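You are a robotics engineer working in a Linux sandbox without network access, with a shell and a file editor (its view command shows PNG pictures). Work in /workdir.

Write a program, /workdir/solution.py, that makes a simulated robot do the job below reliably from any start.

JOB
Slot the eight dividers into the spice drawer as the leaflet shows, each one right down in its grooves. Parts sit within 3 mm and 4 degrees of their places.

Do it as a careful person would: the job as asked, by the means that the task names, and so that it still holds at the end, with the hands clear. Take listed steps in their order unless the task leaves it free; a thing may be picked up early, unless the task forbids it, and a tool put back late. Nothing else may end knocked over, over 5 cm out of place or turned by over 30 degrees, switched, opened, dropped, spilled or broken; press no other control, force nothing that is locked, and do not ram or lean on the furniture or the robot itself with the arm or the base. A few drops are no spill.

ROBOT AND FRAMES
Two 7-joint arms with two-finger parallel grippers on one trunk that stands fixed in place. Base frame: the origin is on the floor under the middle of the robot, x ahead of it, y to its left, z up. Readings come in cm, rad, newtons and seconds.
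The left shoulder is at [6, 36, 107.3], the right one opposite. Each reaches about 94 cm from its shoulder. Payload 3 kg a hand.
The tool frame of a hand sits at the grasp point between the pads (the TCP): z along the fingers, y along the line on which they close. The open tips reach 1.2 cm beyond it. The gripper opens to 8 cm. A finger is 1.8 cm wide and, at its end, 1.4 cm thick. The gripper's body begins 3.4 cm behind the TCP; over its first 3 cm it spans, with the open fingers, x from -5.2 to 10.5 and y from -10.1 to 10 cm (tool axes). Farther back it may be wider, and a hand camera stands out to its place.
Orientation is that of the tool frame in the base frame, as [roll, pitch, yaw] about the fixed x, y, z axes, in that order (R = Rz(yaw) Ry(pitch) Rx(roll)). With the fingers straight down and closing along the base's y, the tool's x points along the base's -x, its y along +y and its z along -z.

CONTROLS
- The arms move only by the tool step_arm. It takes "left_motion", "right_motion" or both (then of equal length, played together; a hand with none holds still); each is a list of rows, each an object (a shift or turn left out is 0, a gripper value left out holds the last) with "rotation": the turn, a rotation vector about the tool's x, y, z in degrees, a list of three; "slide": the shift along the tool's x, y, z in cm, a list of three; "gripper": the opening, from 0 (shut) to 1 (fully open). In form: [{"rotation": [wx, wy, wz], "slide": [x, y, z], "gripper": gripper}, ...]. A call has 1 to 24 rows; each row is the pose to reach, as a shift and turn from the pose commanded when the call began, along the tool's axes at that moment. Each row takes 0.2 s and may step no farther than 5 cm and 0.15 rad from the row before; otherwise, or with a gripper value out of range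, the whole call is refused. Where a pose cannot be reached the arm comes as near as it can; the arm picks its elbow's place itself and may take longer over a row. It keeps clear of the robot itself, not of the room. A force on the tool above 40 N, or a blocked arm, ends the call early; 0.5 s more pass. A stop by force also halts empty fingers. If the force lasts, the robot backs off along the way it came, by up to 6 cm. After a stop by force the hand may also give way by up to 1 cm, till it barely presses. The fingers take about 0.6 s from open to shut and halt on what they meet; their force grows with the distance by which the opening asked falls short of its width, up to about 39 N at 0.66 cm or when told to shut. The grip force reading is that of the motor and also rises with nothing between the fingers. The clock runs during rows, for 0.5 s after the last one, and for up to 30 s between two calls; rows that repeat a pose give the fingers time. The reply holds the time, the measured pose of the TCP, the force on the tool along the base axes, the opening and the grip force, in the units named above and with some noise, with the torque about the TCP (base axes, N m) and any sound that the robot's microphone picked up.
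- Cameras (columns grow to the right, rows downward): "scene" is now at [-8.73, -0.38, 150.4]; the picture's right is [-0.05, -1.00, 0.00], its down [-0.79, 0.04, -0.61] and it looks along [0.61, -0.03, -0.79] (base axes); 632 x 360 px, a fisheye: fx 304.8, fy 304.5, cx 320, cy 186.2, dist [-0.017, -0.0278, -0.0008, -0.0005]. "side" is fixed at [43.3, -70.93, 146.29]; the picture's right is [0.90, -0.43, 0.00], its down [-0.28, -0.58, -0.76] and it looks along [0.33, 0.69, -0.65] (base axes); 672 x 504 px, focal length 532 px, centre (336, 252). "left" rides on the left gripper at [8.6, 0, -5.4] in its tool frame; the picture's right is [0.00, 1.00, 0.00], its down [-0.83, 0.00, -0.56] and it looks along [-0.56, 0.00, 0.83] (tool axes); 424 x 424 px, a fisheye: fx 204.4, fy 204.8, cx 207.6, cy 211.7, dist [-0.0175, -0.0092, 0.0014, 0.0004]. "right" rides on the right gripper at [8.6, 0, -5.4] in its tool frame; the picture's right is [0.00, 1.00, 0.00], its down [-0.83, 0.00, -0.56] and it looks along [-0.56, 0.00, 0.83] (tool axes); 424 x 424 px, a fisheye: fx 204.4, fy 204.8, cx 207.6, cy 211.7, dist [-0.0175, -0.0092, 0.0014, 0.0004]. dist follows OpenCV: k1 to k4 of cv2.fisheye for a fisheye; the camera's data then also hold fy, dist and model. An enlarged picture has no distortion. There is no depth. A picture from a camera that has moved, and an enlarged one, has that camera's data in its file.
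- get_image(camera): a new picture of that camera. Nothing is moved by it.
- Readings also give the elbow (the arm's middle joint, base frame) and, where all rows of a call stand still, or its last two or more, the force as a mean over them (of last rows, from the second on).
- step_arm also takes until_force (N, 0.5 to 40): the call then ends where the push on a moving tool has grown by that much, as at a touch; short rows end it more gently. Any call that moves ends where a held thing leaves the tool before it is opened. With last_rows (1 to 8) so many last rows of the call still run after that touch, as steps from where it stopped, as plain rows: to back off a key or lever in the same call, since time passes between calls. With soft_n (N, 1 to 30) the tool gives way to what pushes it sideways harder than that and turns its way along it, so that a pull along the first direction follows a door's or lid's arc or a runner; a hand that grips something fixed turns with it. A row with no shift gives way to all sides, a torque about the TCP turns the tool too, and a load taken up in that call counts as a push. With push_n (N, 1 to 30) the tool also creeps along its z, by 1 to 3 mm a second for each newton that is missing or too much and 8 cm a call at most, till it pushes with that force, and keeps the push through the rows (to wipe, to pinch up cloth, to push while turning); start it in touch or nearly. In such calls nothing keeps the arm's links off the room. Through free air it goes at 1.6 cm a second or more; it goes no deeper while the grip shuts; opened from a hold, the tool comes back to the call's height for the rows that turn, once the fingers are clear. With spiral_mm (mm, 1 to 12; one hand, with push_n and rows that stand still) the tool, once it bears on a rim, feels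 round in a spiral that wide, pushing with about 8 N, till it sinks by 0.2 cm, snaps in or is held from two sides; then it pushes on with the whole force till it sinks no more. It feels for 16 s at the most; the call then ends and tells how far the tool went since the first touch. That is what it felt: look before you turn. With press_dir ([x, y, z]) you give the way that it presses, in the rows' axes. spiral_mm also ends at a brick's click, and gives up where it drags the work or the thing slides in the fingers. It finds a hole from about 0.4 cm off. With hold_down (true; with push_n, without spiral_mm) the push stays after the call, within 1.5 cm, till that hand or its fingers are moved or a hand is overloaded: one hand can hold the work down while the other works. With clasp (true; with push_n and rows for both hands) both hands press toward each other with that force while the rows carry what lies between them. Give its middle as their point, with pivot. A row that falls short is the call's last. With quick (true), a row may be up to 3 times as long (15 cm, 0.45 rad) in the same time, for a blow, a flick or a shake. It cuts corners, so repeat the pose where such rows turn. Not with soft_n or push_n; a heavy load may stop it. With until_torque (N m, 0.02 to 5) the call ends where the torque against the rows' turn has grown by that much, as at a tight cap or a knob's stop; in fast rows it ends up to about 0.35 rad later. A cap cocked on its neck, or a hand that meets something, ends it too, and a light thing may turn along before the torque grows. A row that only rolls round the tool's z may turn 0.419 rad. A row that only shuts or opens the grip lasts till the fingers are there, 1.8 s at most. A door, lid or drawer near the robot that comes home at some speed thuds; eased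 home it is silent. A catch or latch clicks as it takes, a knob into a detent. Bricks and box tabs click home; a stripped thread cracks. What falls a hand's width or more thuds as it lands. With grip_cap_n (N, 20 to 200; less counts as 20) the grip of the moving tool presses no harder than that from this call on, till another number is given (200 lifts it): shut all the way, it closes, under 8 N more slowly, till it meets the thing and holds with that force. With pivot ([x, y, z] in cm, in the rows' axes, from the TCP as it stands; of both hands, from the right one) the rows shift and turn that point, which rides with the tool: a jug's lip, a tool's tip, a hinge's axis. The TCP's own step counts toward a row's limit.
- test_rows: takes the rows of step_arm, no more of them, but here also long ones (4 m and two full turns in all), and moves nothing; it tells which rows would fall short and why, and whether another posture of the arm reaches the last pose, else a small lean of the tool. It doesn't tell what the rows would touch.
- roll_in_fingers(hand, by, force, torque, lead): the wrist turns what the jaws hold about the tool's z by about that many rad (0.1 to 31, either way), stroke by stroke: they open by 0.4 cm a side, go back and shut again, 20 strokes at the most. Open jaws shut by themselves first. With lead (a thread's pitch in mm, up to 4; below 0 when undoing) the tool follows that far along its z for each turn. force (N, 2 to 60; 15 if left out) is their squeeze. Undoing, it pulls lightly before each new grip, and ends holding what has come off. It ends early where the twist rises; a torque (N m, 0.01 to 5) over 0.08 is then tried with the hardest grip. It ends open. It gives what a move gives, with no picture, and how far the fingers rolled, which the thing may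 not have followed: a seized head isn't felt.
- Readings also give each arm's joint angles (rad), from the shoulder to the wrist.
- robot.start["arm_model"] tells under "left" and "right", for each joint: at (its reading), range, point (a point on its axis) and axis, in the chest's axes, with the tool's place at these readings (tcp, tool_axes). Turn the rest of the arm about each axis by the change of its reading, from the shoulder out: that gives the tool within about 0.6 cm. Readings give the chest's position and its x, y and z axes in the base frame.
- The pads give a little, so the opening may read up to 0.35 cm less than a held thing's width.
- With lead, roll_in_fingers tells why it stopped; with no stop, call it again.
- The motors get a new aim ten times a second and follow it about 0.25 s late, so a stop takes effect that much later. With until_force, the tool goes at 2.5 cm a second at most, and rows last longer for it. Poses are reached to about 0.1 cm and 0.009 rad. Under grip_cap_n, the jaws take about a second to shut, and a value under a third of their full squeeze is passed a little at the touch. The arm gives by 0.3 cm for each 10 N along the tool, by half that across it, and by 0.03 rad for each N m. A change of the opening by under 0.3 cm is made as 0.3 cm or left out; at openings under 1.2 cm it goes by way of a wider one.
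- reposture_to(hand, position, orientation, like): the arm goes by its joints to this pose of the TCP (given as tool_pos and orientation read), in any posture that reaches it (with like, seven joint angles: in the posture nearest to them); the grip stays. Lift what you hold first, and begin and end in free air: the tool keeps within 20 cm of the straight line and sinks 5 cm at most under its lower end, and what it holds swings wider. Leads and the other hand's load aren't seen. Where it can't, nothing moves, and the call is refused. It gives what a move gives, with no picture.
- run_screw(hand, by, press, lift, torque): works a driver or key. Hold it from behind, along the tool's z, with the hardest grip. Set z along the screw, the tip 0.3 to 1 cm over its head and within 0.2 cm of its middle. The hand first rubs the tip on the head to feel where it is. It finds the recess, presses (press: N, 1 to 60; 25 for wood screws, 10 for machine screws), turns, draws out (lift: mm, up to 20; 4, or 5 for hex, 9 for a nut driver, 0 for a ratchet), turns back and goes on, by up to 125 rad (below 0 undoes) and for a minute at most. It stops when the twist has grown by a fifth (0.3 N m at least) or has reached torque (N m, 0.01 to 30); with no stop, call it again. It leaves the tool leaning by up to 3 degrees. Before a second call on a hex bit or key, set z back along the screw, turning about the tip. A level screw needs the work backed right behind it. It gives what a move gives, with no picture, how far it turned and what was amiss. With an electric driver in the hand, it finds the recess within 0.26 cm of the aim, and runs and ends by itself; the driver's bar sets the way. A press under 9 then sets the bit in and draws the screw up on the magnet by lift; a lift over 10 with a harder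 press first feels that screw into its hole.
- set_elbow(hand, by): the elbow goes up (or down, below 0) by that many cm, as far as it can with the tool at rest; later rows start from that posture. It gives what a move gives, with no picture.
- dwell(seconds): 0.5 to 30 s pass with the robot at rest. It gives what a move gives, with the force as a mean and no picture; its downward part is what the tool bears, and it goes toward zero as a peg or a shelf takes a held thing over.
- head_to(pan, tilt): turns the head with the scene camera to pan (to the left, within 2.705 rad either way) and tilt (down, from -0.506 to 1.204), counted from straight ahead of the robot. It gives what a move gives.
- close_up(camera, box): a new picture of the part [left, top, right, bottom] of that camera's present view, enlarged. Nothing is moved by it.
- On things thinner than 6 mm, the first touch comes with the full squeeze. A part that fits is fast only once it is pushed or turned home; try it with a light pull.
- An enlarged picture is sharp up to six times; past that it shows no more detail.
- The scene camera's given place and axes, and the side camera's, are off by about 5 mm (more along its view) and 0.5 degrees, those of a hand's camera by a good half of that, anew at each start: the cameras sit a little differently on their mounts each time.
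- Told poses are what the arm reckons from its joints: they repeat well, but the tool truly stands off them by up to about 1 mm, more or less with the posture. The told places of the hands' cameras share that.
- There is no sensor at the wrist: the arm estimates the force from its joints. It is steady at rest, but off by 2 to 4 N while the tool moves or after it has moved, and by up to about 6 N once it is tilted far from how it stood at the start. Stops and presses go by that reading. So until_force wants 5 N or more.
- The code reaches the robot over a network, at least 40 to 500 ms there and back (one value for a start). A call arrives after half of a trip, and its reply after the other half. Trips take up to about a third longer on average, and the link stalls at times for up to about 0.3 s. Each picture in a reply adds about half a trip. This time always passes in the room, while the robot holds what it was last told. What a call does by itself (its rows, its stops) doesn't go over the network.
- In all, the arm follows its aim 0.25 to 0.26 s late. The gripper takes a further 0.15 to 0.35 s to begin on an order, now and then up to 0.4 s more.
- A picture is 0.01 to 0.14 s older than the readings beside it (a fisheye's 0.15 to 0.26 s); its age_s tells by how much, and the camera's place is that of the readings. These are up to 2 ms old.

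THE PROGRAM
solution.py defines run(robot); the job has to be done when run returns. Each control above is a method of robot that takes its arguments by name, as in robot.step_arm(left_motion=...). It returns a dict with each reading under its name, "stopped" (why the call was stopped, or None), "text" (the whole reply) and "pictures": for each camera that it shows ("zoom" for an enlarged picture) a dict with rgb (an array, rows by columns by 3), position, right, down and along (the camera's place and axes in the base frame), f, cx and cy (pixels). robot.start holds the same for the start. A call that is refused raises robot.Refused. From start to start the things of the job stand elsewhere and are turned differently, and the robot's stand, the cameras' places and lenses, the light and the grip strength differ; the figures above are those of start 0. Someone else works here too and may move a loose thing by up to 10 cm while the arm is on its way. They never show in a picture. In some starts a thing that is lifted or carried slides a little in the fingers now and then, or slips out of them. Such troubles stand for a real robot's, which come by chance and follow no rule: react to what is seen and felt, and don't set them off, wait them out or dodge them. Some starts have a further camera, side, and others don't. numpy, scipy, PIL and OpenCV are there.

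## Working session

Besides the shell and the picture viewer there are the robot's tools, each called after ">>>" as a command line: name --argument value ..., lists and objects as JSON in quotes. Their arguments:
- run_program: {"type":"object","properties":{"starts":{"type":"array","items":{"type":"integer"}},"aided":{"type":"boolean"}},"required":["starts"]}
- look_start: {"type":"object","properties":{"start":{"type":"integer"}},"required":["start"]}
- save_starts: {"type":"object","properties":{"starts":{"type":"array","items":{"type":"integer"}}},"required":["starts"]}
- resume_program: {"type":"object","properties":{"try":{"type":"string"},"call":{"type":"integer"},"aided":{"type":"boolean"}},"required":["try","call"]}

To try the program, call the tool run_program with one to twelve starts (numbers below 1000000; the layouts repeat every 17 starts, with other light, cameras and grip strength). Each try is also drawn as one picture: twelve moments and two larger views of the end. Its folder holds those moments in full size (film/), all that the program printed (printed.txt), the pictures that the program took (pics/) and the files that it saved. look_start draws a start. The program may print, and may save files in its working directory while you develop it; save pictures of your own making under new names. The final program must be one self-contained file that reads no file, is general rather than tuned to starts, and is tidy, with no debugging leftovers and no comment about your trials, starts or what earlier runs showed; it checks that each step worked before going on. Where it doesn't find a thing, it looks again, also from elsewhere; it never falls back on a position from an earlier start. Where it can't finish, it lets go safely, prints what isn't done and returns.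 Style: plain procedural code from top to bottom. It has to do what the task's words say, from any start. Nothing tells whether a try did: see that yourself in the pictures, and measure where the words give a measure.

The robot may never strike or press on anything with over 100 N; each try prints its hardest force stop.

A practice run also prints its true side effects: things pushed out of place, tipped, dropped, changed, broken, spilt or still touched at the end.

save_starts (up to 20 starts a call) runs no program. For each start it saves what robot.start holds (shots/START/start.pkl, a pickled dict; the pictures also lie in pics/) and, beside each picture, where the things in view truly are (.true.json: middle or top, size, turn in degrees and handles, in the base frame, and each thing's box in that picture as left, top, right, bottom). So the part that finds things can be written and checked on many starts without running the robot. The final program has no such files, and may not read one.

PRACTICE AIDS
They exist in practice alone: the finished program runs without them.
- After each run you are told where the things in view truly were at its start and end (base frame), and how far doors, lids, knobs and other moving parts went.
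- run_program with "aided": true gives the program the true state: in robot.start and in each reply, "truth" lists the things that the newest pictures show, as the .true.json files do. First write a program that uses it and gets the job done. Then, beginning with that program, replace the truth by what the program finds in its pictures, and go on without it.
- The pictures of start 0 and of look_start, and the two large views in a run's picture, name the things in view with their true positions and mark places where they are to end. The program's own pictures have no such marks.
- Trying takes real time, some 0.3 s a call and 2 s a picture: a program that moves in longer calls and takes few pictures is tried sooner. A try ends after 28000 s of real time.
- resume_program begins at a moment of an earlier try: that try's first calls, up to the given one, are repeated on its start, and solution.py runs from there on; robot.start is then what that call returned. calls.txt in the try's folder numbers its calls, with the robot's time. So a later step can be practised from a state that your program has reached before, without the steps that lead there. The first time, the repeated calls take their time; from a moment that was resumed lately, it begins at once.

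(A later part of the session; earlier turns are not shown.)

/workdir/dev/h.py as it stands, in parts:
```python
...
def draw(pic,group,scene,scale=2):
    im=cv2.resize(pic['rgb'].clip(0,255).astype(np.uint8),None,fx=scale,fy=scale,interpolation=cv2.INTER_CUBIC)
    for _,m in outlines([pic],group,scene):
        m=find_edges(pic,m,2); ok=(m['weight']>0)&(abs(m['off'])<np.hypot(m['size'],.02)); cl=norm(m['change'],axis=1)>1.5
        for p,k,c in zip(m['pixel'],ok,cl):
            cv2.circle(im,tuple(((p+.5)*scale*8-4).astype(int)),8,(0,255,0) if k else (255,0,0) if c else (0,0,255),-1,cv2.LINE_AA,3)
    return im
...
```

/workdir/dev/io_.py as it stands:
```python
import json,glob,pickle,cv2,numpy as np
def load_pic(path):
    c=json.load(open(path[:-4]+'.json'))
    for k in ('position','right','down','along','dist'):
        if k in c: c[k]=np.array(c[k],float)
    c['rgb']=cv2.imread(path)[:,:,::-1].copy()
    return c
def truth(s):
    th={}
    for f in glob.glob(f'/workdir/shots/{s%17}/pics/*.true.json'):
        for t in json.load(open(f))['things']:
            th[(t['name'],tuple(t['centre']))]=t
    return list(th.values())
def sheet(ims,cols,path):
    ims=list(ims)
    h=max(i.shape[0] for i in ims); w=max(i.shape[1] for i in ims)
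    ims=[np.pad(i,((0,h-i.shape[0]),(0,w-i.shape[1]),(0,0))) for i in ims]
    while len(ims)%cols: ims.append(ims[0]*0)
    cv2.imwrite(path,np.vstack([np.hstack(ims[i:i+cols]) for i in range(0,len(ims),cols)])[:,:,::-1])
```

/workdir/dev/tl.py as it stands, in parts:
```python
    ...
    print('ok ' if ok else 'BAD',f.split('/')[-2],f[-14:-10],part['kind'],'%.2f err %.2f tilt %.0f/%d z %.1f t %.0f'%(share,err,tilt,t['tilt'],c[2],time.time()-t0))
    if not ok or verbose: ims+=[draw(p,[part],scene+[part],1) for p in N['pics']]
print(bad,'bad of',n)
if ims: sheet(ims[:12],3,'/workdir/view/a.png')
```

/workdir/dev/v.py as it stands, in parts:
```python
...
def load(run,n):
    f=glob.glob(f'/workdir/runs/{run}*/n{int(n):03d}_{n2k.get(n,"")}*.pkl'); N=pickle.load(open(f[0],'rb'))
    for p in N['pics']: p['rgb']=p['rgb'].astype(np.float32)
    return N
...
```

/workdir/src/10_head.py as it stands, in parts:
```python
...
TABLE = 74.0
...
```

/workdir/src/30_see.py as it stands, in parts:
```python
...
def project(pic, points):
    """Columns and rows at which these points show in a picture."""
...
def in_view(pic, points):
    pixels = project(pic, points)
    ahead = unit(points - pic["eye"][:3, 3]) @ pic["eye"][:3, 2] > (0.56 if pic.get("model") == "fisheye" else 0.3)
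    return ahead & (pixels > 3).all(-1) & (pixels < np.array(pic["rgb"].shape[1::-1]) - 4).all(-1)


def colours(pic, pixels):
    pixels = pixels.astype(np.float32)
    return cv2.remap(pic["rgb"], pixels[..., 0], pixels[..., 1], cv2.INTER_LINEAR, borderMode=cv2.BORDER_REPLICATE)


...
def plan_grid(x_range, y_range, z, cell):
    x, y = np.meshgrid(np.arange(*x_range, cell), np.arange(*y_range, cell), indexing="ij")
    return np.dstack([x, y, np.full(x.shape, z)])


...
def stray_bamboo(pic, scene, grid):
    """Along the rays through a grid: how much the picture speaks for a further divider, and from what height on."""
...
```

View /workdir/view/a.png

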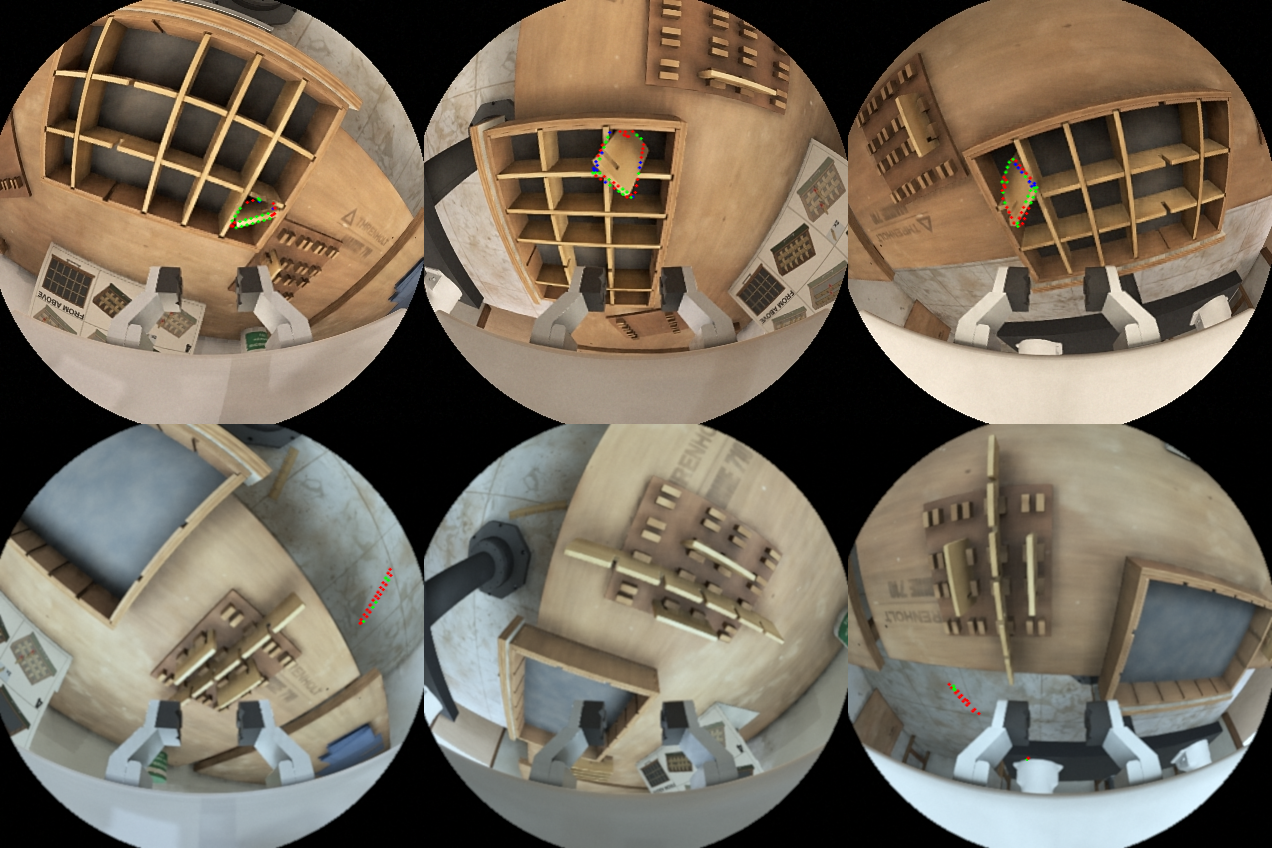

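>>> run_program --starts '[0,2,3,5,6,7,8,9,11,12]' --aided true

```text
start 0: the program ran to its end; ended at 569 s after 322 calls; force stops 0; side effects: none; picture: runs/018_start0/film.png
truly, at the start (base frame, cm): spice drawer middle [79.1, 6.0, 77.4], turned -97.0 degrees; long divider middle [83.2, 47.1, 77.4], turned 3.0 degrees; long divider middle [83.6, 38.1, 77.4], turned 3.0 degrees; cross divider middle [70.0, -23.4, 77.4], turned 26.0 degrees; cross divider middle [72.0, -27.5, 77.4], turned 26.0 degrees; cross divider middle [74.0, -31.5, 77.4], turned 26.0 degrees; cross divider middle [75.9, -35.6, 77.4], turned 26.0 degrees; short divider middle [83.4, 42.6, 77.4], turned 3.0 degrees; short divider middle [83.8, 33.6, 77.4], turned 3.0 degrees; strip stand middle [83.5, 40.4, 75.2], turned -87.0 degrees; strip stand middle [73.0, -29.5, 75.2], turned -64.0 degrees
truly, at the end (base frame, cm): spice drawer middle [65.9, 6.0, 77.4], turned -92.0 degrees; long divider middle [64.0, 6.1, 77.3], turned -92.0 degrees; long divider middle [71.6, 5.8, 77.3], turned -92.0 degrees; cross divider middle [67.3, -5.2, 77.3], turned -2.0 degrees; cross divider middle [67.8, 5.9, 77.3], turned -2.0 degrees; cross divider middle [68.0, 11.6, 77.3], turned -2.0 degrees; cross divider middle [68.3, 17.1, 77.3], turned -2.0 degrees; short divider middle [74.9, 7.6, 78.4], turned -92.0 degrees; short divider middle [83.8, 33.6, 77.4], turned 3.0 degrees; strip stand middle [73.1, -29.8, 75.2], turned -64.0 degrees

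start 2: the program ran to its end; ended at 501 s after 252 calls; force stops 0; side effects: none; picture: runs/018_start2/film.png
truly, at the start (base frame, cm): spice drawer middle [75.1, 10.9, 77.4], turned 92.0 degrees; long divider middle [74.7, 50.0, 77.4], turned -1.0 degrees; long divider middle [74.5, 41.0, 77.4], turned -1.0 degrees; cross divider middle [83.6, -16.1, 77.4], turned 13.0 degrees; cross divider middle [84.6, -20.5, 77.4], turned 13.0 degrees; cross divider middle [85.6, -24.9, 77.4], turned 13.0 degrees; cross divider middle [86.6, -29.3, 77.4], turned 13.0 degrees; short divider middle [74.6, 45.5, 77.4], turned -1.0 degrees; short divider middle [74.5, 36.5, 77.4], turned -1.0 degrees; strip stand middle [85.1, -22.7, 75.2], turned -77.0 degrees; strip stand middle [74.6, 43.3, 75.2], turned -91.0 degrees
truly, at the end (base frame, cm): spice drawer middle [64.7, 9.1, 77.4], turned 92.0 degrees; long divider middle [66.6, 9.3, 77.3], turned 92.0 degrees; long divider middle [59.0, 9.0, 77.3], turned 92.0 degrees; cross divider middle [83.6, -16.0, 77.4], turned 13.0 degrees; cross divider middle [84.6, -20.4, 77.4], turned 12.0 degrees; cross divider middle [85.5, -24.5, 77.4], turned 12.0 degrees; cross divider middle [84.7, -29.1, 76.8], turned 12.0 degrees; short divider middle [74.6, 45.5, 77.4], turned -1.0 degrees; short divider middle [74.5, 36.5, 77.4], turned -1.0 degrees; strip stand middle [74.6, 43.3, 75.2], turned -91.0 degrees

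start 3: the program ran to its end; ended at 292 s after 114 calls; force stops 0; side effects: none; picture: runs/018_start3/film.png
truly, at the start (base frame, cm): spice drawer middle [75.1, 6.3, 77.4], turned -90.0 degrees; long divider middle [78.2, 47.9, 77.4], turned -11.0 degrees; long divider middle [76.5, 39.1, 77.4], turned -11.0 degrees; cross divider middle [75.9, -20.1, 77.4], turned -10.0 degrees; cross divider middle [75.2, -24.6, 77.4], turned -10.0 degrees; cross divider middle [74.4, -29.0, 77.4], turned -10.0 degrees; cross divider middle [73.7, -33.4, 77.4], turned -10.0 degrees; short divider middle [77.4, 43.5, 77.4], turned -11.0 degrees; short divider middle [75.7, 34.7, 77.4], turned -11.0 degrees; strip stand middle [74.8, -26.8, 75.2], turned -100.0 degrees
truly, at the end (base frame, cm): spice drawer middle [66.3, 6.4, 77.4], turned -89.0 degrees; long divider middle [72.3, 29.8, 74.3], turned -14.0 degrees; long divider middle [76.5, 39.1, 77.4], turned -11.0 degrees; cross divider middle [75.9, -20.1, 77.4], turned -10.0 degrees; cross divider middle [75.2, -24.6, 77.4], turned -10.0 degrees; cross divider middle [74.4, -29.0, 77.4], turned -10.0 degrees; cross divider middle [73.7, -33.4, 77.4], turned -10.0 degrees; short divider middle [77.4, 43.5, 77.4], turned -11.0 degrees; short divider middle [75.7, 34.7, 77.4], turned -11.0 degrees; strip stand middle [77.0, 41.3, 75.2], turned -101.0 degrees; strip stand middle [74.8, -26.8, 75.2], turned -100.0 degrees

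start 5: the program ran to its end; ended at 488 s after 322 calls; force stops 0; side effects: none; picture: runs/018_start5/film.png
truly, at the start (base frame, cm): spice drawer middle [75.6, 6.7, 77.4], turned -93.0 degrees; long divider middle [76.4, 45.9, 77.4], turned 15.0 degrees; long divider middle [78.8, 37.3, 77.4], turned 15.0 degrees; cross divider middle [85.5, -21.0, 77.4], turned -15.0 degrees; cross divider middle [84.4, -25.4, 77.4], turned -15.0 degrees; cross divider middle [83.3, -29.7, 77.4], turned -15.0 degrees; cross divider middle [82.1, -34.1, 77.4], turned -15.0 degrees; short divider middle [77.6, 41.6, 77.4], turned 15.0 degrees; short divider middle [79.9, 32.9, 77.4], turned 15.0 degrees; strip stand middle [78.2, 39.4, 75.2], turned -75.0 degrees
truly, at the end (base frame, cm): spice drawer middle [66.6, 6.7, 77.4], turned -87.0 degrees; long divider middle [64.8, 6.6, 77.3], turned 93.0 degrees; long divider middle [72.3, 6.9, 77.3], turned -87.0 degrees; cross divider middle [69.2, -4.4, 77.3], turned 3.0 degrees; cross divider middle [68.6, 6.8, 77.3], turned 3.0 degrees; cross divider middle [68.2, 12.4, 77.3], turned 3.0 degrees; cross divider middle [67.9, 17.9, 77.3], turned 3.0 degrees; short divider middle [74.9, 1.6, 79.2], turned 6.0 degrees; short divider middle [80.0, 32.7, 77.4], turned 15.0 degrees; strip stand middle [78.2, 39.4, 75.2], turned -75.0 degrees

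start 6: the program ran to its end; ended at 592 s after 338 calls; force stops 0; side effects: none; picture: runs/018_start6/film.png
truly, at the start (base frame, cm): spice drawer middle [84.4, 1.6, 77.4], turned -80.0 degrees; long divider middle [80.8, 40.7, 77.4], turned -2.0 degrees; long divider middle [80.5, 31.7, 77.4], turned -2.0 degrees; cross divider middle [77.7, -25.7, 77.4], turned 9.0 degrees; cross divider middle [78.4, -30.2, 77.4], turned 9.0 degrees; cross divider middle [79.0, -34.6, 77.4], turned 9.0 degrees; cross divider middle [79.7, -39.1, 77.4], turned 9.0 degrees; short divider middle [80.6, 36.2, 77.4], turned -2.0 degrees; short divider middle [80.3, 27.2, 77.4], turned -2.0 degrees; strip stand middle [80.6, 34.0, 75.2], turned -92.0 degrees; strip stand middle [78.7, -32.4, 75.2], turned -81.0 degrees
truly, at the end (base frame, cm): spice drawer middle [71.3, 3.8, 77.4], turned -96.0 degrees; long divider middle [69.4, 4.0, 77.3], turned -96.0 degrees; long divider middle [76.9, 3.1, 77.3], turned -96.0 degrees; cross divider middle [71.9, -7.6, 77.3], turned -6.0 degrees; cross divider middle [73.2, 3.6, 77.3], turned -6.0 degrees; cross divider middle [73.7, 9.1, 77.3], turned -6.0 degrees; cross divider middle [74.3, 14.7, 77.3], turned -6.0 degrees; short divider middle [81.2, 6.7, 78.7], turned -115.0 degrees; short divider middle [80.3, 27.0, 77.4], turned -2.0 degrees; strip stand middle [78.6, -32.1, 75.2], turned -81.0 degrees

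start 7: the program ran to its end; ended at 512 s after 206 calls; force stops 0; side effects: none; picture: runs/018_start7/film.png
truly, at the start (base frame, cm): spice drawer middle [79.4, 7.1, 77.4], turned -78.0 degrees; long divider middle [80.3, 50.3, 77.4], turned -2.0 degrees; long divider middle [80.0, 41.3, 77.4], turned -2.0 degrees; cross divider middle [82.5, -22.4, 77.4], turned 5.0 degrees; cross divider middle [82.9, -26.8, 77.4], turned 5.0 degrees; cross divider middle [83.3, -31.3, 77.4], turned 5.0 degrees; cross divider middle [83.7, -35.8, 77.4], turned 5.0 degrees; short divider middle [80.2, 45.8, 77.4], turned -2.0 degrees; short divider middle [79.9, 36.8, 77.4], turned -2.0 degrees; strip stand middle [80.1, 43.5, 75.2], turned -92.0 degrees
truly, at the end (base frame, cm): spice drawer middle [67.2, 6.9, 77.4], turned -78.0 degrees; long divider middle [65.3, 6.5, 77.3], turned -78.0 degrees; long divider middle [72.8, 8.1, 77.3], turned -78.0 degrees; cross divider middle [82.5, -22.1, 77.4], turned 5.0 degrees; cross divider middle [82.9, -26.6, 77.4], turned 5.0 degrees; cross divider middle [78.3, -17.0, 74.3], turned 2.0 degrees; cross divider middle [66.7, 18.3, 77.3], turned 12.0 degrees; short divider middle [80.2, 45.8, 77.4], turned -2.0 degrees; short divider middle [79.9, 36.8, 77.4], turned -2.0 degrees; strip stand middle [80.1, 43.5, 75.2], turned -92.0 degrees

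start 8: the program ran to its end; ended at 708 s after 293 calls; force stops 0; side effects: none; picture: runs/018_start8/film.png
truly, at the start (base frame, cm): spice drawer middle [73.9, 8.2, 77.4], turned -89.0 degrees; long divider middle [76.1, 49.9, 77.4], turned 3.0 degrees; long divider middle [76.5, 40.9, 77.4], turned 3.0 degrees; cross divider middle [75.8, -22.6, 77.4], turned 11.0 degrees; cross divider middle [76.7, -27.0, 77.4], turned 11.0 degrees; cross divider middle [77.6, -31.4, 77.4], turned 11.0 degrees; cross divider middle [78.4, -35.8, 77.4], turned 11.0 degrees; short divider middle [76.3, 45.4, 77.4], turned 3.0 degrees; short divider middle [76.7, 36.4, 77.4], turned 3.0 degrees; strip stand middle [76.4, 43.2, 75.2], turned -87.0 degrees; strip stand middle [77.1, -29.2, 75.2], turned -79.0 degrees
truly, at the end (base frame, cm): spice drawer middle [65.2, 6.6, 77.4], turned -89.0 degrees; long divider middle [63.3, 6.5, 77.3], turned 91.0 degrees; long divider middle [70.9, 6.7, 77.3], turned 91.0 degrees; cross divider middle [75.8, -22.7, 77.4], turned 11.0 degrees; cross divider middle [76.8, -27.4, 77.4], turned 11.0 degrees; cross divider middle [77.6, -31.6, 77.4], turned 11.0 degrees; cross divider middle [76.2, -25.2, 78.0], turned 11.0 degrees; short divider middle [76.3, 45.4, 77.4], turned 3.0 degrees; short divider middle [76.7, 36.4, 77.4], turned 3.0 degrees; strip stand middle [76.4, 43.2, 75.2], turned -87.0 degrees

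start 9: the program ran to its end; ended at 935 s after 462 calls; force stops 0; side effects: none; picture: runs/018_start9/film.png
truly, at the start (base frame, cm): spice drawer middle [77.7, 6.3, 77.4], turned -100.0 degrees; long divider middle [80.2, 50.6, 77.4], turned -1.0 degrees; long divider middle [79.9, 41.6, 77.4], turned -1.0 degrees; cross divider middle [78.4, -24.0, 77.4], turned -8.0 degrees; cross divider middle [77.8, -28.5, 77.4], turned -8.0 degrees; cross divider middle [77.2, -32.9, 77.4], turned -8.0 degrees; cross divider middle [76.5, -37.4, 77.4], turned -8.0 degrees; short divider middle [80.1, 46.1, 77.4], turned -1.0 degrees; short divider middle [79.8, 37.1, 77.4], turned -1.0 degrees; strip stand middle [80.0, 43.9, 75.2], turned -91.0 degrees; strip stand middle [77.5, -30.7, 75.2], turned -98.0 degrees
truly, at the end (base frame, cm): spice drawer middle [76.4, 6.2, 77.4], turned -100.0 degrees; long divider middle [74.5, 6.5, 77.3], turned -100.0 degrees; long divider middle [82.0, 5.2, 77.3], turned -100.0 degrees; cross divider middle [76.3, -5.2, 77.3], turned 170.0 degrees; cross divider middle [78.2, 5.8, 77.3], turned -10.0 degrees; cross divider middle [79.2, 11.4, 77.3], turned -10.0 degrees; cross divider middle [80.2, 16.8, 77.3], turned -10.0 degrees; short divider middle [84.1, -0.9, 77.3], turned -10.0 degrees; short divider middle [70.5, 1.5, 77.3], turned 170.0 degrees; strip stand middle [80.0, 44.3, 75.2], turned -92.0 degrees; strip stand middle [77.5, -31.0, 75.2], turned -98.0 degrees

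start 11: the program ran to its end; ended at 798 s after 369 calls; force stops 0; side effects: none; picture: runs/018_start11/film.png
truly, at the start (base frame, cm): spice drawer middle [74.5, -1.4, 77.4], turned -96.0 degrees; long divider middle [76.1, 40.5, 77.4], turned 12.0 degrees; long divider middle [78.0, 31.7, 77.4], turned 12.0 degrees; cross divider middle [69.4, -34.3, 77.4], turned 25.0 degrees; cross divider middle [71.3, -38.4, 77.4], turned 25.0 degrees; cross divider middle [73.2, -42.5, 77.4], turned 25.0 degrees; cross divider middle [75.2, -46.5, 77.4], turned 25.0 degrees; short divider middle [77.0, 36.1, 77.4], turned 12.0 degrees; short divider middle [79.0, 27.3, 77.4], turned 12.0 degrees; strip stand middle [72.3, -40.4, 75.2], turned -65.0 degrees
truly, at the end (base frame, cm): spice drawer middle [61.1, 2.5, 77.4], turned -91.0 degrees; long divider middle [59.2, 2.5, 77.3], turned 89.0 degrees; long divider middle [66.8, 2.4, 77.3], turned 89.0 degrees; cross divider middle [62.8, -8.7, 77.3], turned -1.0 degrees; cross divider middle [63.0, 2.5, 77.3], turned 179.0 degrees; cross divider middle [63.1, 8.1, 77.3], turned -1.0 degrees; cross divider middle [63.2, 13.6, 77.3], turned -1.0 degrees; short divider middle [69.8, 4.2, 78.5], turned -97.0 degrees; short divider middle [79.0, 27.4, 77.4], turned 12.0 degrees; strip stand middle [72.3, -40.6, 75.2], turned -65.0 degrees; strip stand middle [77.5, 33.9, 75.2], turned -78.0 degrees

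start 12: the program ran to its end; ended at 510 s after 246 calls; force stops 0; side effects: none; picture: runs/018_start12/film.png
truly, at the start (base frame, cm): spice drawer middle [79.7, 10.9, 77.4], turned -91.0 degrees; long divider middle [81.7, 49.0, 77.4], turned 11.0 degrees; long divider middle [83.5, 40.1, 77.4], turned 11.0 degrees; cross divider middle [82.3, -16.5, 77.4], turned -22.0 degrees; cross divider middle [80.7, -20.7, 77.4], turned -22.0 degrees; cross divider middle [79.0, -24.9, 77.4], turned -22.0 degrees; cross divider middle [77.3, -29.1, 77.4], turned -22.0 degrees; short divider middle [82.6, 44.6, 77.4], turned 11.0 degrees; short divider middle [84.3, 35.7, 77.4], turned 11.0 degrees; strip stand middle [83.0, 42.4, 75.2], turned -79.0 degrees
truly, at the end (base frame, cm): spice drawer middle [67.7, 10.8, 77.4], turned -86.0 degrees; long divider middle [65.8, 10.6, 77.3], turned -86.0 degrees; long divider middle [73.4, 11.2, 77.3], turned -86.0 degrees; cross divider middle [82.3, -16.5, 77.4], turned -22.0 degrees; cross divider middle [80.7, -20.7, 77.4], turned -22.0 degrees; cross divider middle [75.1, -8.4, 75.9], turned 4.0 degrees; cross divider middle [68.8, 22.1, 77.3], turned -176.0 degrees; short divider middle [82.6, 44.5, 77.4], turned 11.0 degrees; short divider middle [84.3, 35.7, 77.4], turned 11.0 degrees
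```

```bash
cd /workdir; python3 dev/drops.py 018 | cut -c1-330
```

```text
== 018_start0
   cross | !of the fingers L0.93 [74.6, -36.3, 77.4 y26.0 t0] S59.47 W258,66 c0.94 S0.07
   short | D(75.75 4.79 L0.11 [111.2, 0.0, 87.3 y-98.0 t0] | !was not found L0.64 [74.9, 7.6, 78.4 y-92.0 t90] S13.02 W14,0 W108,4 | !cannot take it L0.62 S13.01 W12,0 W100,1 | !cannot take it L0.55 | !was not found L0.56 | !was not found L0.54 | !was not found L0.62 S13.04 W14,0 W100,1 | !cannot take it L0.61 S13.58 W4,0 W44,0 
== 018_start11
   cross | D(57.87 -0.50 L0.79 [63.7, -3.1, 80.2 y7.0 t90] S10.93 W436,416 c0.74 m0.65 S0.06
   cross | D(58.99 -15.05 L0.87 [65.2, -17.7, 76.5 y8.0 t9] S11.19 W18,12 c0.84 S0.02
   short | D(71.01 1.62 L0.62 [69.8, 4.2, 78.5 y-97.0 t93] S12.82 W20,0 W100,3 | !cannot take it L0.61 S12.8 W20,0 W98,3 | !cannot take it L0.54 | !was not found L0.64 S12.89 W20,0 W110,3 | !cannot take it L0.59 | !was not found L0.61 S12.82 W22,0 W98,3 | !cannot take it L0.66 S13.94 W20,0 W114,3 | !cannot take it L0.66 S12.88 W
== 018_start12
   cross | D(66.14 3.95 L0.86 [71.7, -1.9, 80.2 y-10.0 t90] S30.17 W196,162 c0.8 m0.83 S0.06
   cross | D(66.27 -1.41 L0.45 [75.1, -8.4, 75.9 y4.0 t43] | !was not found L0.34 | !was not found L0.34 | !was not found L0.39 | !was not found L0.42 | !was not found L0.44 | !was not found L0.33 | !was not found L0.47 | !was not found | Stopped: the fallen cross divi
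== 018_start2
   long | D(67.51 19.92 L0.84 [66.9, 21.4, 80.6 y-62.0 t89] S19.49 W360,124 c0.85 m0.76 S0.17
   long | D(59.27 12.95 L0.83 [57.5, 11.4, 77.9 y-81.0 t91] S6.78 W124,62 c0.86 m0.72 S0.09
   cross | D(79.58 -26.80 L0.93 [84.7, -29.1, 76.8 y12.0 t90] S38.74 W0,0 W0,0 | !cannot take it L0.85 S38.79 W0,0 W0,0 | !cannot take it L0.93 S38.74 W0,0 W0,0 | !cannot take it L0.91 S38.76 W0,0 W0,0 | !cannot take it L0.9 S38.76 W0,0 W0,0 | !cannot take it L0.95 S38.75 W0,0 W0,0 | !cannot take it L0.94 S38.74 W0,0 W0,0 | !can
== 018_start3
   long | D(69.11 25.59 L0.9 [72.3, 29.8, 74.3 y-14.0 t90] S46.11 W0,0 W0,0 | !cannot take it L0.89 S46.04 W0,0 W0,0 | !cannot take it L0.81 S46.07 W0,0 W0,0 | !cannot take it L0.91 S46.09 W0,0 W0,0 | !cannot take it L0.9 S46.08 W0,0 W0,0 | !cannot take it L0.94 S46.09 W0,0 W0,0 | !cannot take it L0.92 S46.07 W0,0 W0,0 | !cannot
== 018_start5
   short | D(77.01 31.06 L0.83 [76.9, 34.7, 77.2 y15.0 t75] S36.6 W48,18 c0.86 m0.75 | !it was sent | !it was sent | !it was sent | !it was sent | !it was sent | !it was sent | !it was sent | !it was sent | Stopped: the right hand did no
== 018_start6
   short | D(79.21 0.49 L0.39 [81.2, 6.7, 78.7 y-115.0 t100] | !was not found L0.42 | !was not found L0.41 | !was not found L0.35 | !was not found L0.45 | !was not found L0.27 | !was not found L0.31 | !was not found L0.42 | !was not found | Stopped: the fallen short divi
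== 018_start7
   cross | !it was sent L0.98 [78.3, -17.0, 74.3 y2.0 t90] S36.42 W0,0 W0,0 | !cannot take it L0.95 S36.44 W0,0 W0,0 | !cannot take it L0.98 S36.45 W0,0 W0,0 | !cannot take it L0.98 S36.42 W0,0 W0,0 | !cannot take it L0.92 S36.44 W0,0 W0,0 | !cannot take it L0.98 S36.44 W0,0 W0,0 | !cannot take it L0.98 S36.42 W0,0 W0,0 | !canno
== 018_start8
   long | D(65.45 17.00 L0.23 [65.2, 17.7, 79.0 y-61.0 t96] | !was not found L0.84 S19.02 W362,190 c0.86 m0.16 | !on the divider L0.26 [65.4, 17.9, 79.0 y-60.0 t97] | !was not found L0.2 | !was not found L0.88 S19.72 W374,193 c0.87 m0.56 S0.1
   long | D(71.23 10.52 L0.85 [71.5, 9.8, 80.1 y78.0 t10] S8.04 W342,199 c0.87 S0.1
   cross | D(68.74 -17.81 L0.68 [76.2, -25.2, 78.0 y11.0 t59] S49.97 W0,0 W0,0 | !cannot take it L0.69 S49.47 W0,0 W0,0 | !cannot take it L0.61 S48.65 W0,0 W0,0 | !cannot take it L0.19 | !was not found L0.76 S49.14 W0,0 W0,0 | !cannot take it L0.49 | !was not found L0.15 | !was not found L0.69 S49.97 W0,0 W0,0 | !cannot take it 
== 018_start9
   long | !of the fingers L0.84 [80.0, 50.8, 77.4 y-2.0 t0] S62.56 W256,79 c0.86 S0.04
   cross | !of the fingers L0.96 [78.2, -24.1, 77.4 y-8.0 t0] S23.01 W362,129 c0.95 | !of the fingers L0.9 [74.9, -23.7, 77.4 y-8.0 t0] S21.41 W334,140 c0.92 S0.03
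   short | D(75.17 4.69 L0.25 [111.1, 8.9, 87.3 y-102.0 t0] | !was not found L0.57 [75.2, 7.7, 78.6 y72.0 t81] | !was not found L0.58 | !was not found L0.55 | !was not found L0.63 S12.26 W14,7 c0.58 m0.71 S0.03
   short | D(76.04 30.11 L0.54 [67.7, 11.6, 77.3 y0.0 t0] | !was not found L0.68 S19.83 W0,0 W124,24 | !cannot take it L0.75 [76.2, 30.6, 76.5 y33.0 t0] S41.04 W84,39 c0.8 S0.18 | All eight dividers are down in
```

```bash
cd /workdir/dev; export OMP_NUM_THREADS=1; python3 - <<'E'
s=open('tl.py').read()
s=s.replace("if not ok or verbose: ims+=[draw(p,[part],scene+[part],1) for p in N['pics']]","""if not ok or share<0.66 or verbose:
        for p in N['pics']:
            im=draw(p,[part],scene+[part],2.5); u,v=(project(p,np.array(t['centre']))*2.5).astype(int).clip(160,1060-160); ims.append(im[v-160:v+160,u-160:u+160])""").replace("sheet(ims[:12],3,","sheet(ims[:30],6,")
open('tl.py','w').write(s)
E
python3 tl.py 018 | awk '$1=="BAD" || $5<0.7'
```

```text
BAD 018_start0 n099 short 0.11 err 37.33 tilt 118/90 z 82.5 t 2
ok  018_start11 n105 short 0.62 err 0.10 tilt 93/93 z 78.5 t 2
BAD 018_start12 n064 cross 0.45 err 0.61 tilt 48/43 z 75.7 t 2
BAD 018_start6 n103 short 0.39 err 0.86 tilt 67/100 z 77.9 t 2
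BAD 018_start8 n022 long 0.23 err 5.17 tilt 48/96 z 82.8 t 2
BAD 018_start8 n031 long 0.26 err 7.57 tilt 60/97 z 86.5 t 2
BAD 018_start8 n071 cross 0.68 err 1.15 tilt 121/59 z 78.3 t 2
BAD 018_start9 n107 short 0.25 err 39.86 tilt 107/81 z 82.7 t 2
BAD 018_start9 n139 short 0.54 err 20.58 tilt 73/0 z 79.6 t 2
8 bad of 23
```

View /workdir/view/a.png

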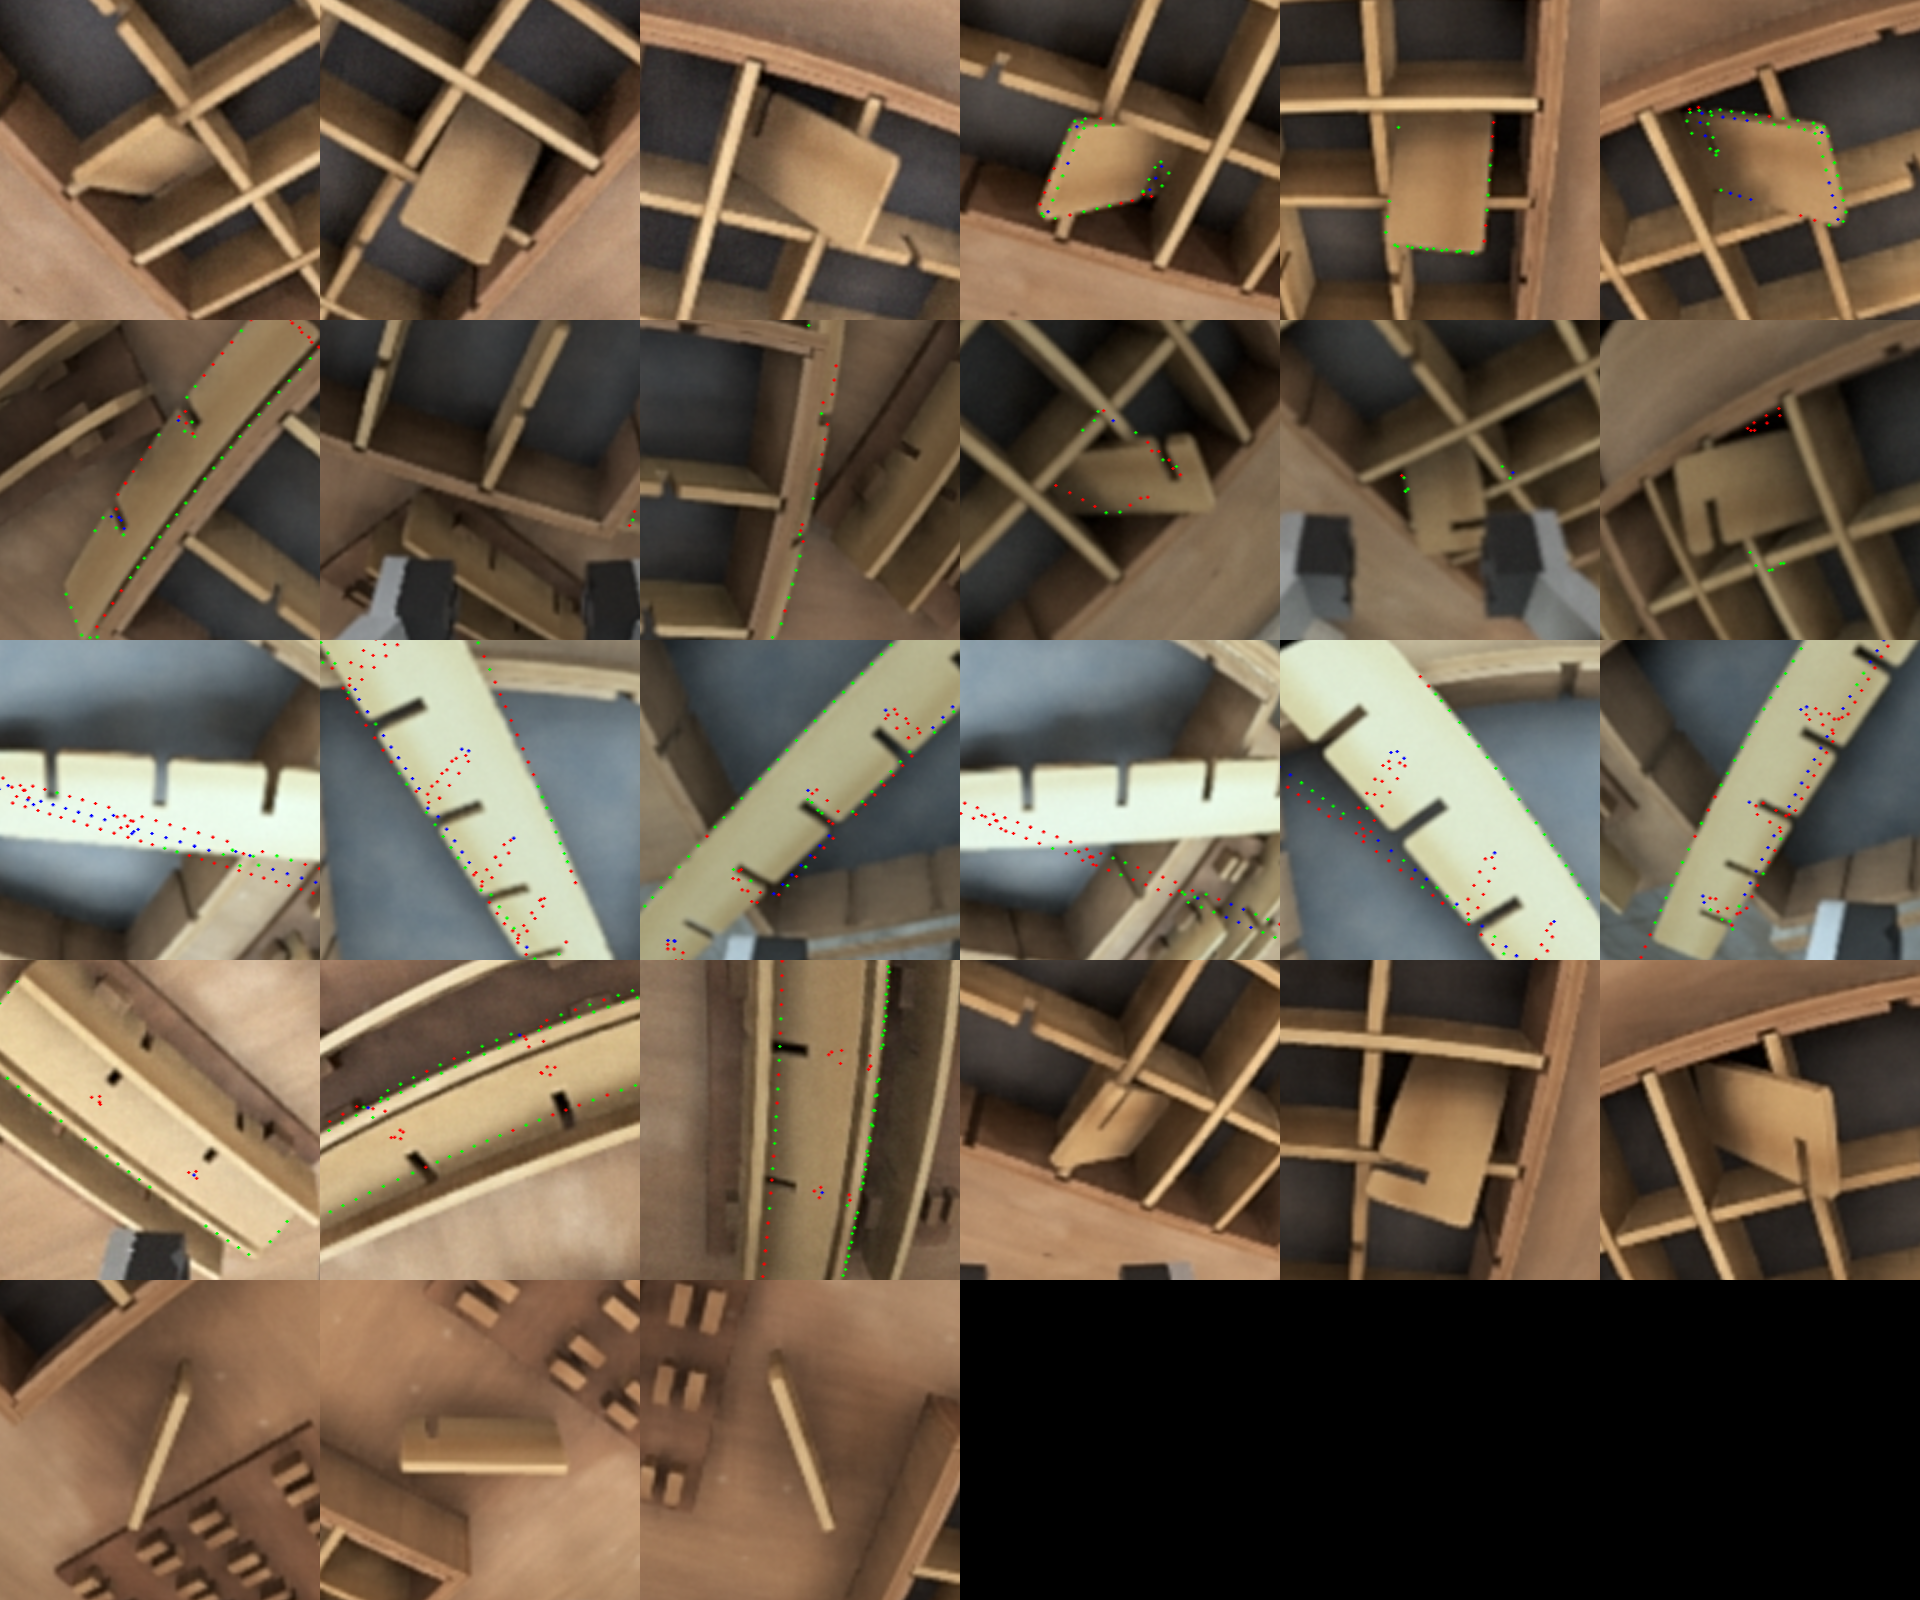

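```bash
cd /workdir; grep -B13 -A1 -m1 'it was sent' runs/018_start5/log.txt | cut -c1-200;  grep -B3 -m1 'it was sent' runs/018_start7/log.txt | cut -c1-300; grep -B8 -m1 'on the divider' runs/018_start8/log.txt | cut -c1-200
```

```text
  move right (71.13 0.66 93.48 | 179.90 0.13 -41.72) err [-0.04  0.01 -0.01 -0.05  0.2   0.26] [1.3, -2.4, 0.1] [0.24, -0.18, 0.17] 2.2 0.0 None 
  grip right 0.59 36.9 [1.6, -2.6, -0.2] None
  grip left 6.09 0.1 [-1.6, -1.0, -2.4] None
  move left (64.93 5.54 96.09 | 179.83 0.00 44.78) err [-0.06 -0.    0.01 -0.    0.   -0.  ] [-0.5, -0.6, -1.3] [-0.06, 0.07, 0.06] 6.09 0.1 None 
  move left (64.89 12.58 103.18 | 179.83 0.00 44.78) err [-0.   -0.04 -0.03  0.1   0.07 -0.07] [-0.8, -0.2, -1.5] [-0.12, -0.14, -0.08] 6.09 0.1 None 
  move left (52.00 46.00 108.00 | 0.00 0.00 0.00) err [ -6.26 -16.07   2.46  30.56 -29.31 149.51] [0.4, -0.2, -1.3] [-0.06, 0.04, 0.07] 6.09 0.0 None 
  move left (52.00 46.00 108.00 | 0.00 0.00 0.00) err [ 0.01 -0.01 -0.04 -0.46 -0.3   0.56] [1.1, 0.5, 1.1] [-0.05, 0.12, -0.03] 6.09 0.0 None 
spot (68.48 6.83 74.00 | -87.20 0.00 0.00) [6.3] 60 now [6.3]
  move right (78.21 1.71 87.97 | -177.20 0.05 0.05) err [-0.49  0.09 -0.21  3.55 -0.08  0.29] [-0.8, -1.9, -0.1] [0.33, -0.26, 0.03] 0.56 36.6 None 
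locate drawer (68.44 6.85 74.03 | -87.12 -0.05 -0.19) 0.9 [-0.02 -0.04  0.03 -0.34 -0.09  0.14]
   tried [0.38 0.35 0.33]
held short 0.54 [-0.04 -0.02 -0.01 -0.02 -0.68 -0.26] in drawer (5.71 6.42 15.02 | -90.38 -0.20 -2.04)
  move right (78.20 1.72 85.37 | -176.97 0.19 0.06) err [-0.5   0.05 -2.2   2.76  0.57  0.58] [-0.4, -1.6, -0.6] [0.2, -0.3, -0.05] 0.56 37.2 None 
TROUBLE the right hand did not get where it was sent
Trying again: the right hand did not get where it was sent.
  grip right 0.58 36.1 [-0.9, 1.2, 0.3] None
  move right (77.59 -31.33 87.90 | 4.90 0.00 -0.66) err [-0.03 -0.   -0.07  0.    0.2  -0.  ] [-0.4, 0.8, -0.5] [0.06, 0.13, 0.0] 0.58 35.7 None 
  move right (62.23 11.92 87.89 | 12.31 0.12 0.00) err [ -3.67 -29.3   -0.04   0.87  -0.47   8.32] [-1.8, 0.2, -1.2] [0.05, -0.12, 0.05] 0.0 25.5 stopped in row 9 (right hand): the held thing left the tool; the commanded pose is now the measured one 
TROUBLE the right hand did not get where it was sent
meeting 0.16 [ 0.02  0.25  0.09 -1.33 -1.1   2.74]
  move right (60.25 -1.21 95.36 | 0.48 -1.56 44.03) err [-0.05  0.01 -0.   -0.32  0.31 -0.  ] [-1.4, 0.4, -0.1] [-0.02, -0.11, -0.16] 2.21 0.1 None 
  move right (60.29 0.73 93.35 | 0.48 -1.56 44.03) err [ 0.01 -0.08 -0.01 -0.32  0.31 -0.  ] [-1.0, 0.5, 0.3] [-0.14, -0.05, -0.15] 2.21 0.0 None 
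  move right (60.29 0.73 93.35 | 0.48 -1.56 44.03) err [ 0.05  0.06 -0.05  0.61 -0.89  0.09] [0.0, 0.0, -1.1] [0.04, 0.02, -0.21] 2.21 0.0 None 
  move right (60.29 0.73 93.35 | 0.48 -1.56 44.03) err [-0.04  0.   -0.01 -0.32  0.31 -0.  ] [-0.4, 0.9, -1.0] [-0.1, 0.01, -0.19] 2.21 0.0 None 
  grip right 0.0 18.2 [-0.8, 0.2, -1.4] None
  grip right 1.2 0.0 [-0.8, 0.2, -1.3] None
  move right (60.28 -2.79 96.91 | 0.61 -1.43 44.21) err [ 0.02  0.04  0.04  0.   -0.14  0.14] [-1.9, 1.5, -0.5] [-0.17, 0.02, -0.22] 1.2 0.0 None 
TROUBLE the fingers did not close on the divider
```

```bash
cd /workdir/dev; export OMP_NUM_THREADS=1; cat > vg.py <<'E'
from h import *
import sys
ims=[]
for a in sys.argv[1:]:
    N=pickle.load(open(glob.glob(f'/workdir/runs/{a}*loose.pkl')[0],'rb')); part=N['group'][0]
    grid = plan_grid(*(part['pose'][:2,3] + np.array([[-30], [30]])).T, TABLE + 3, 0.25)
    for p in N['pics']:
        p['rgb']=p['rgb'].astype(np.float32)
        g=stray_bamboo(p,N['scene'],grid)[0]
        ims.append((colours(p,project(p,grid))*in_view(p,grid)[...,None]).clip(0,255).astype(np.uint8)); ims.append(np.dstack([(g*127+128).clip(0,255).astype(np.uint8)]*3))
sheet(ims,6,'/workdir/view/a.png')
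E
python3 vg.py 018_start0/n099 018_start6/n103 018_start8/n022 018_start9/n139 018_start12/n064
```

```text
(no output)
```

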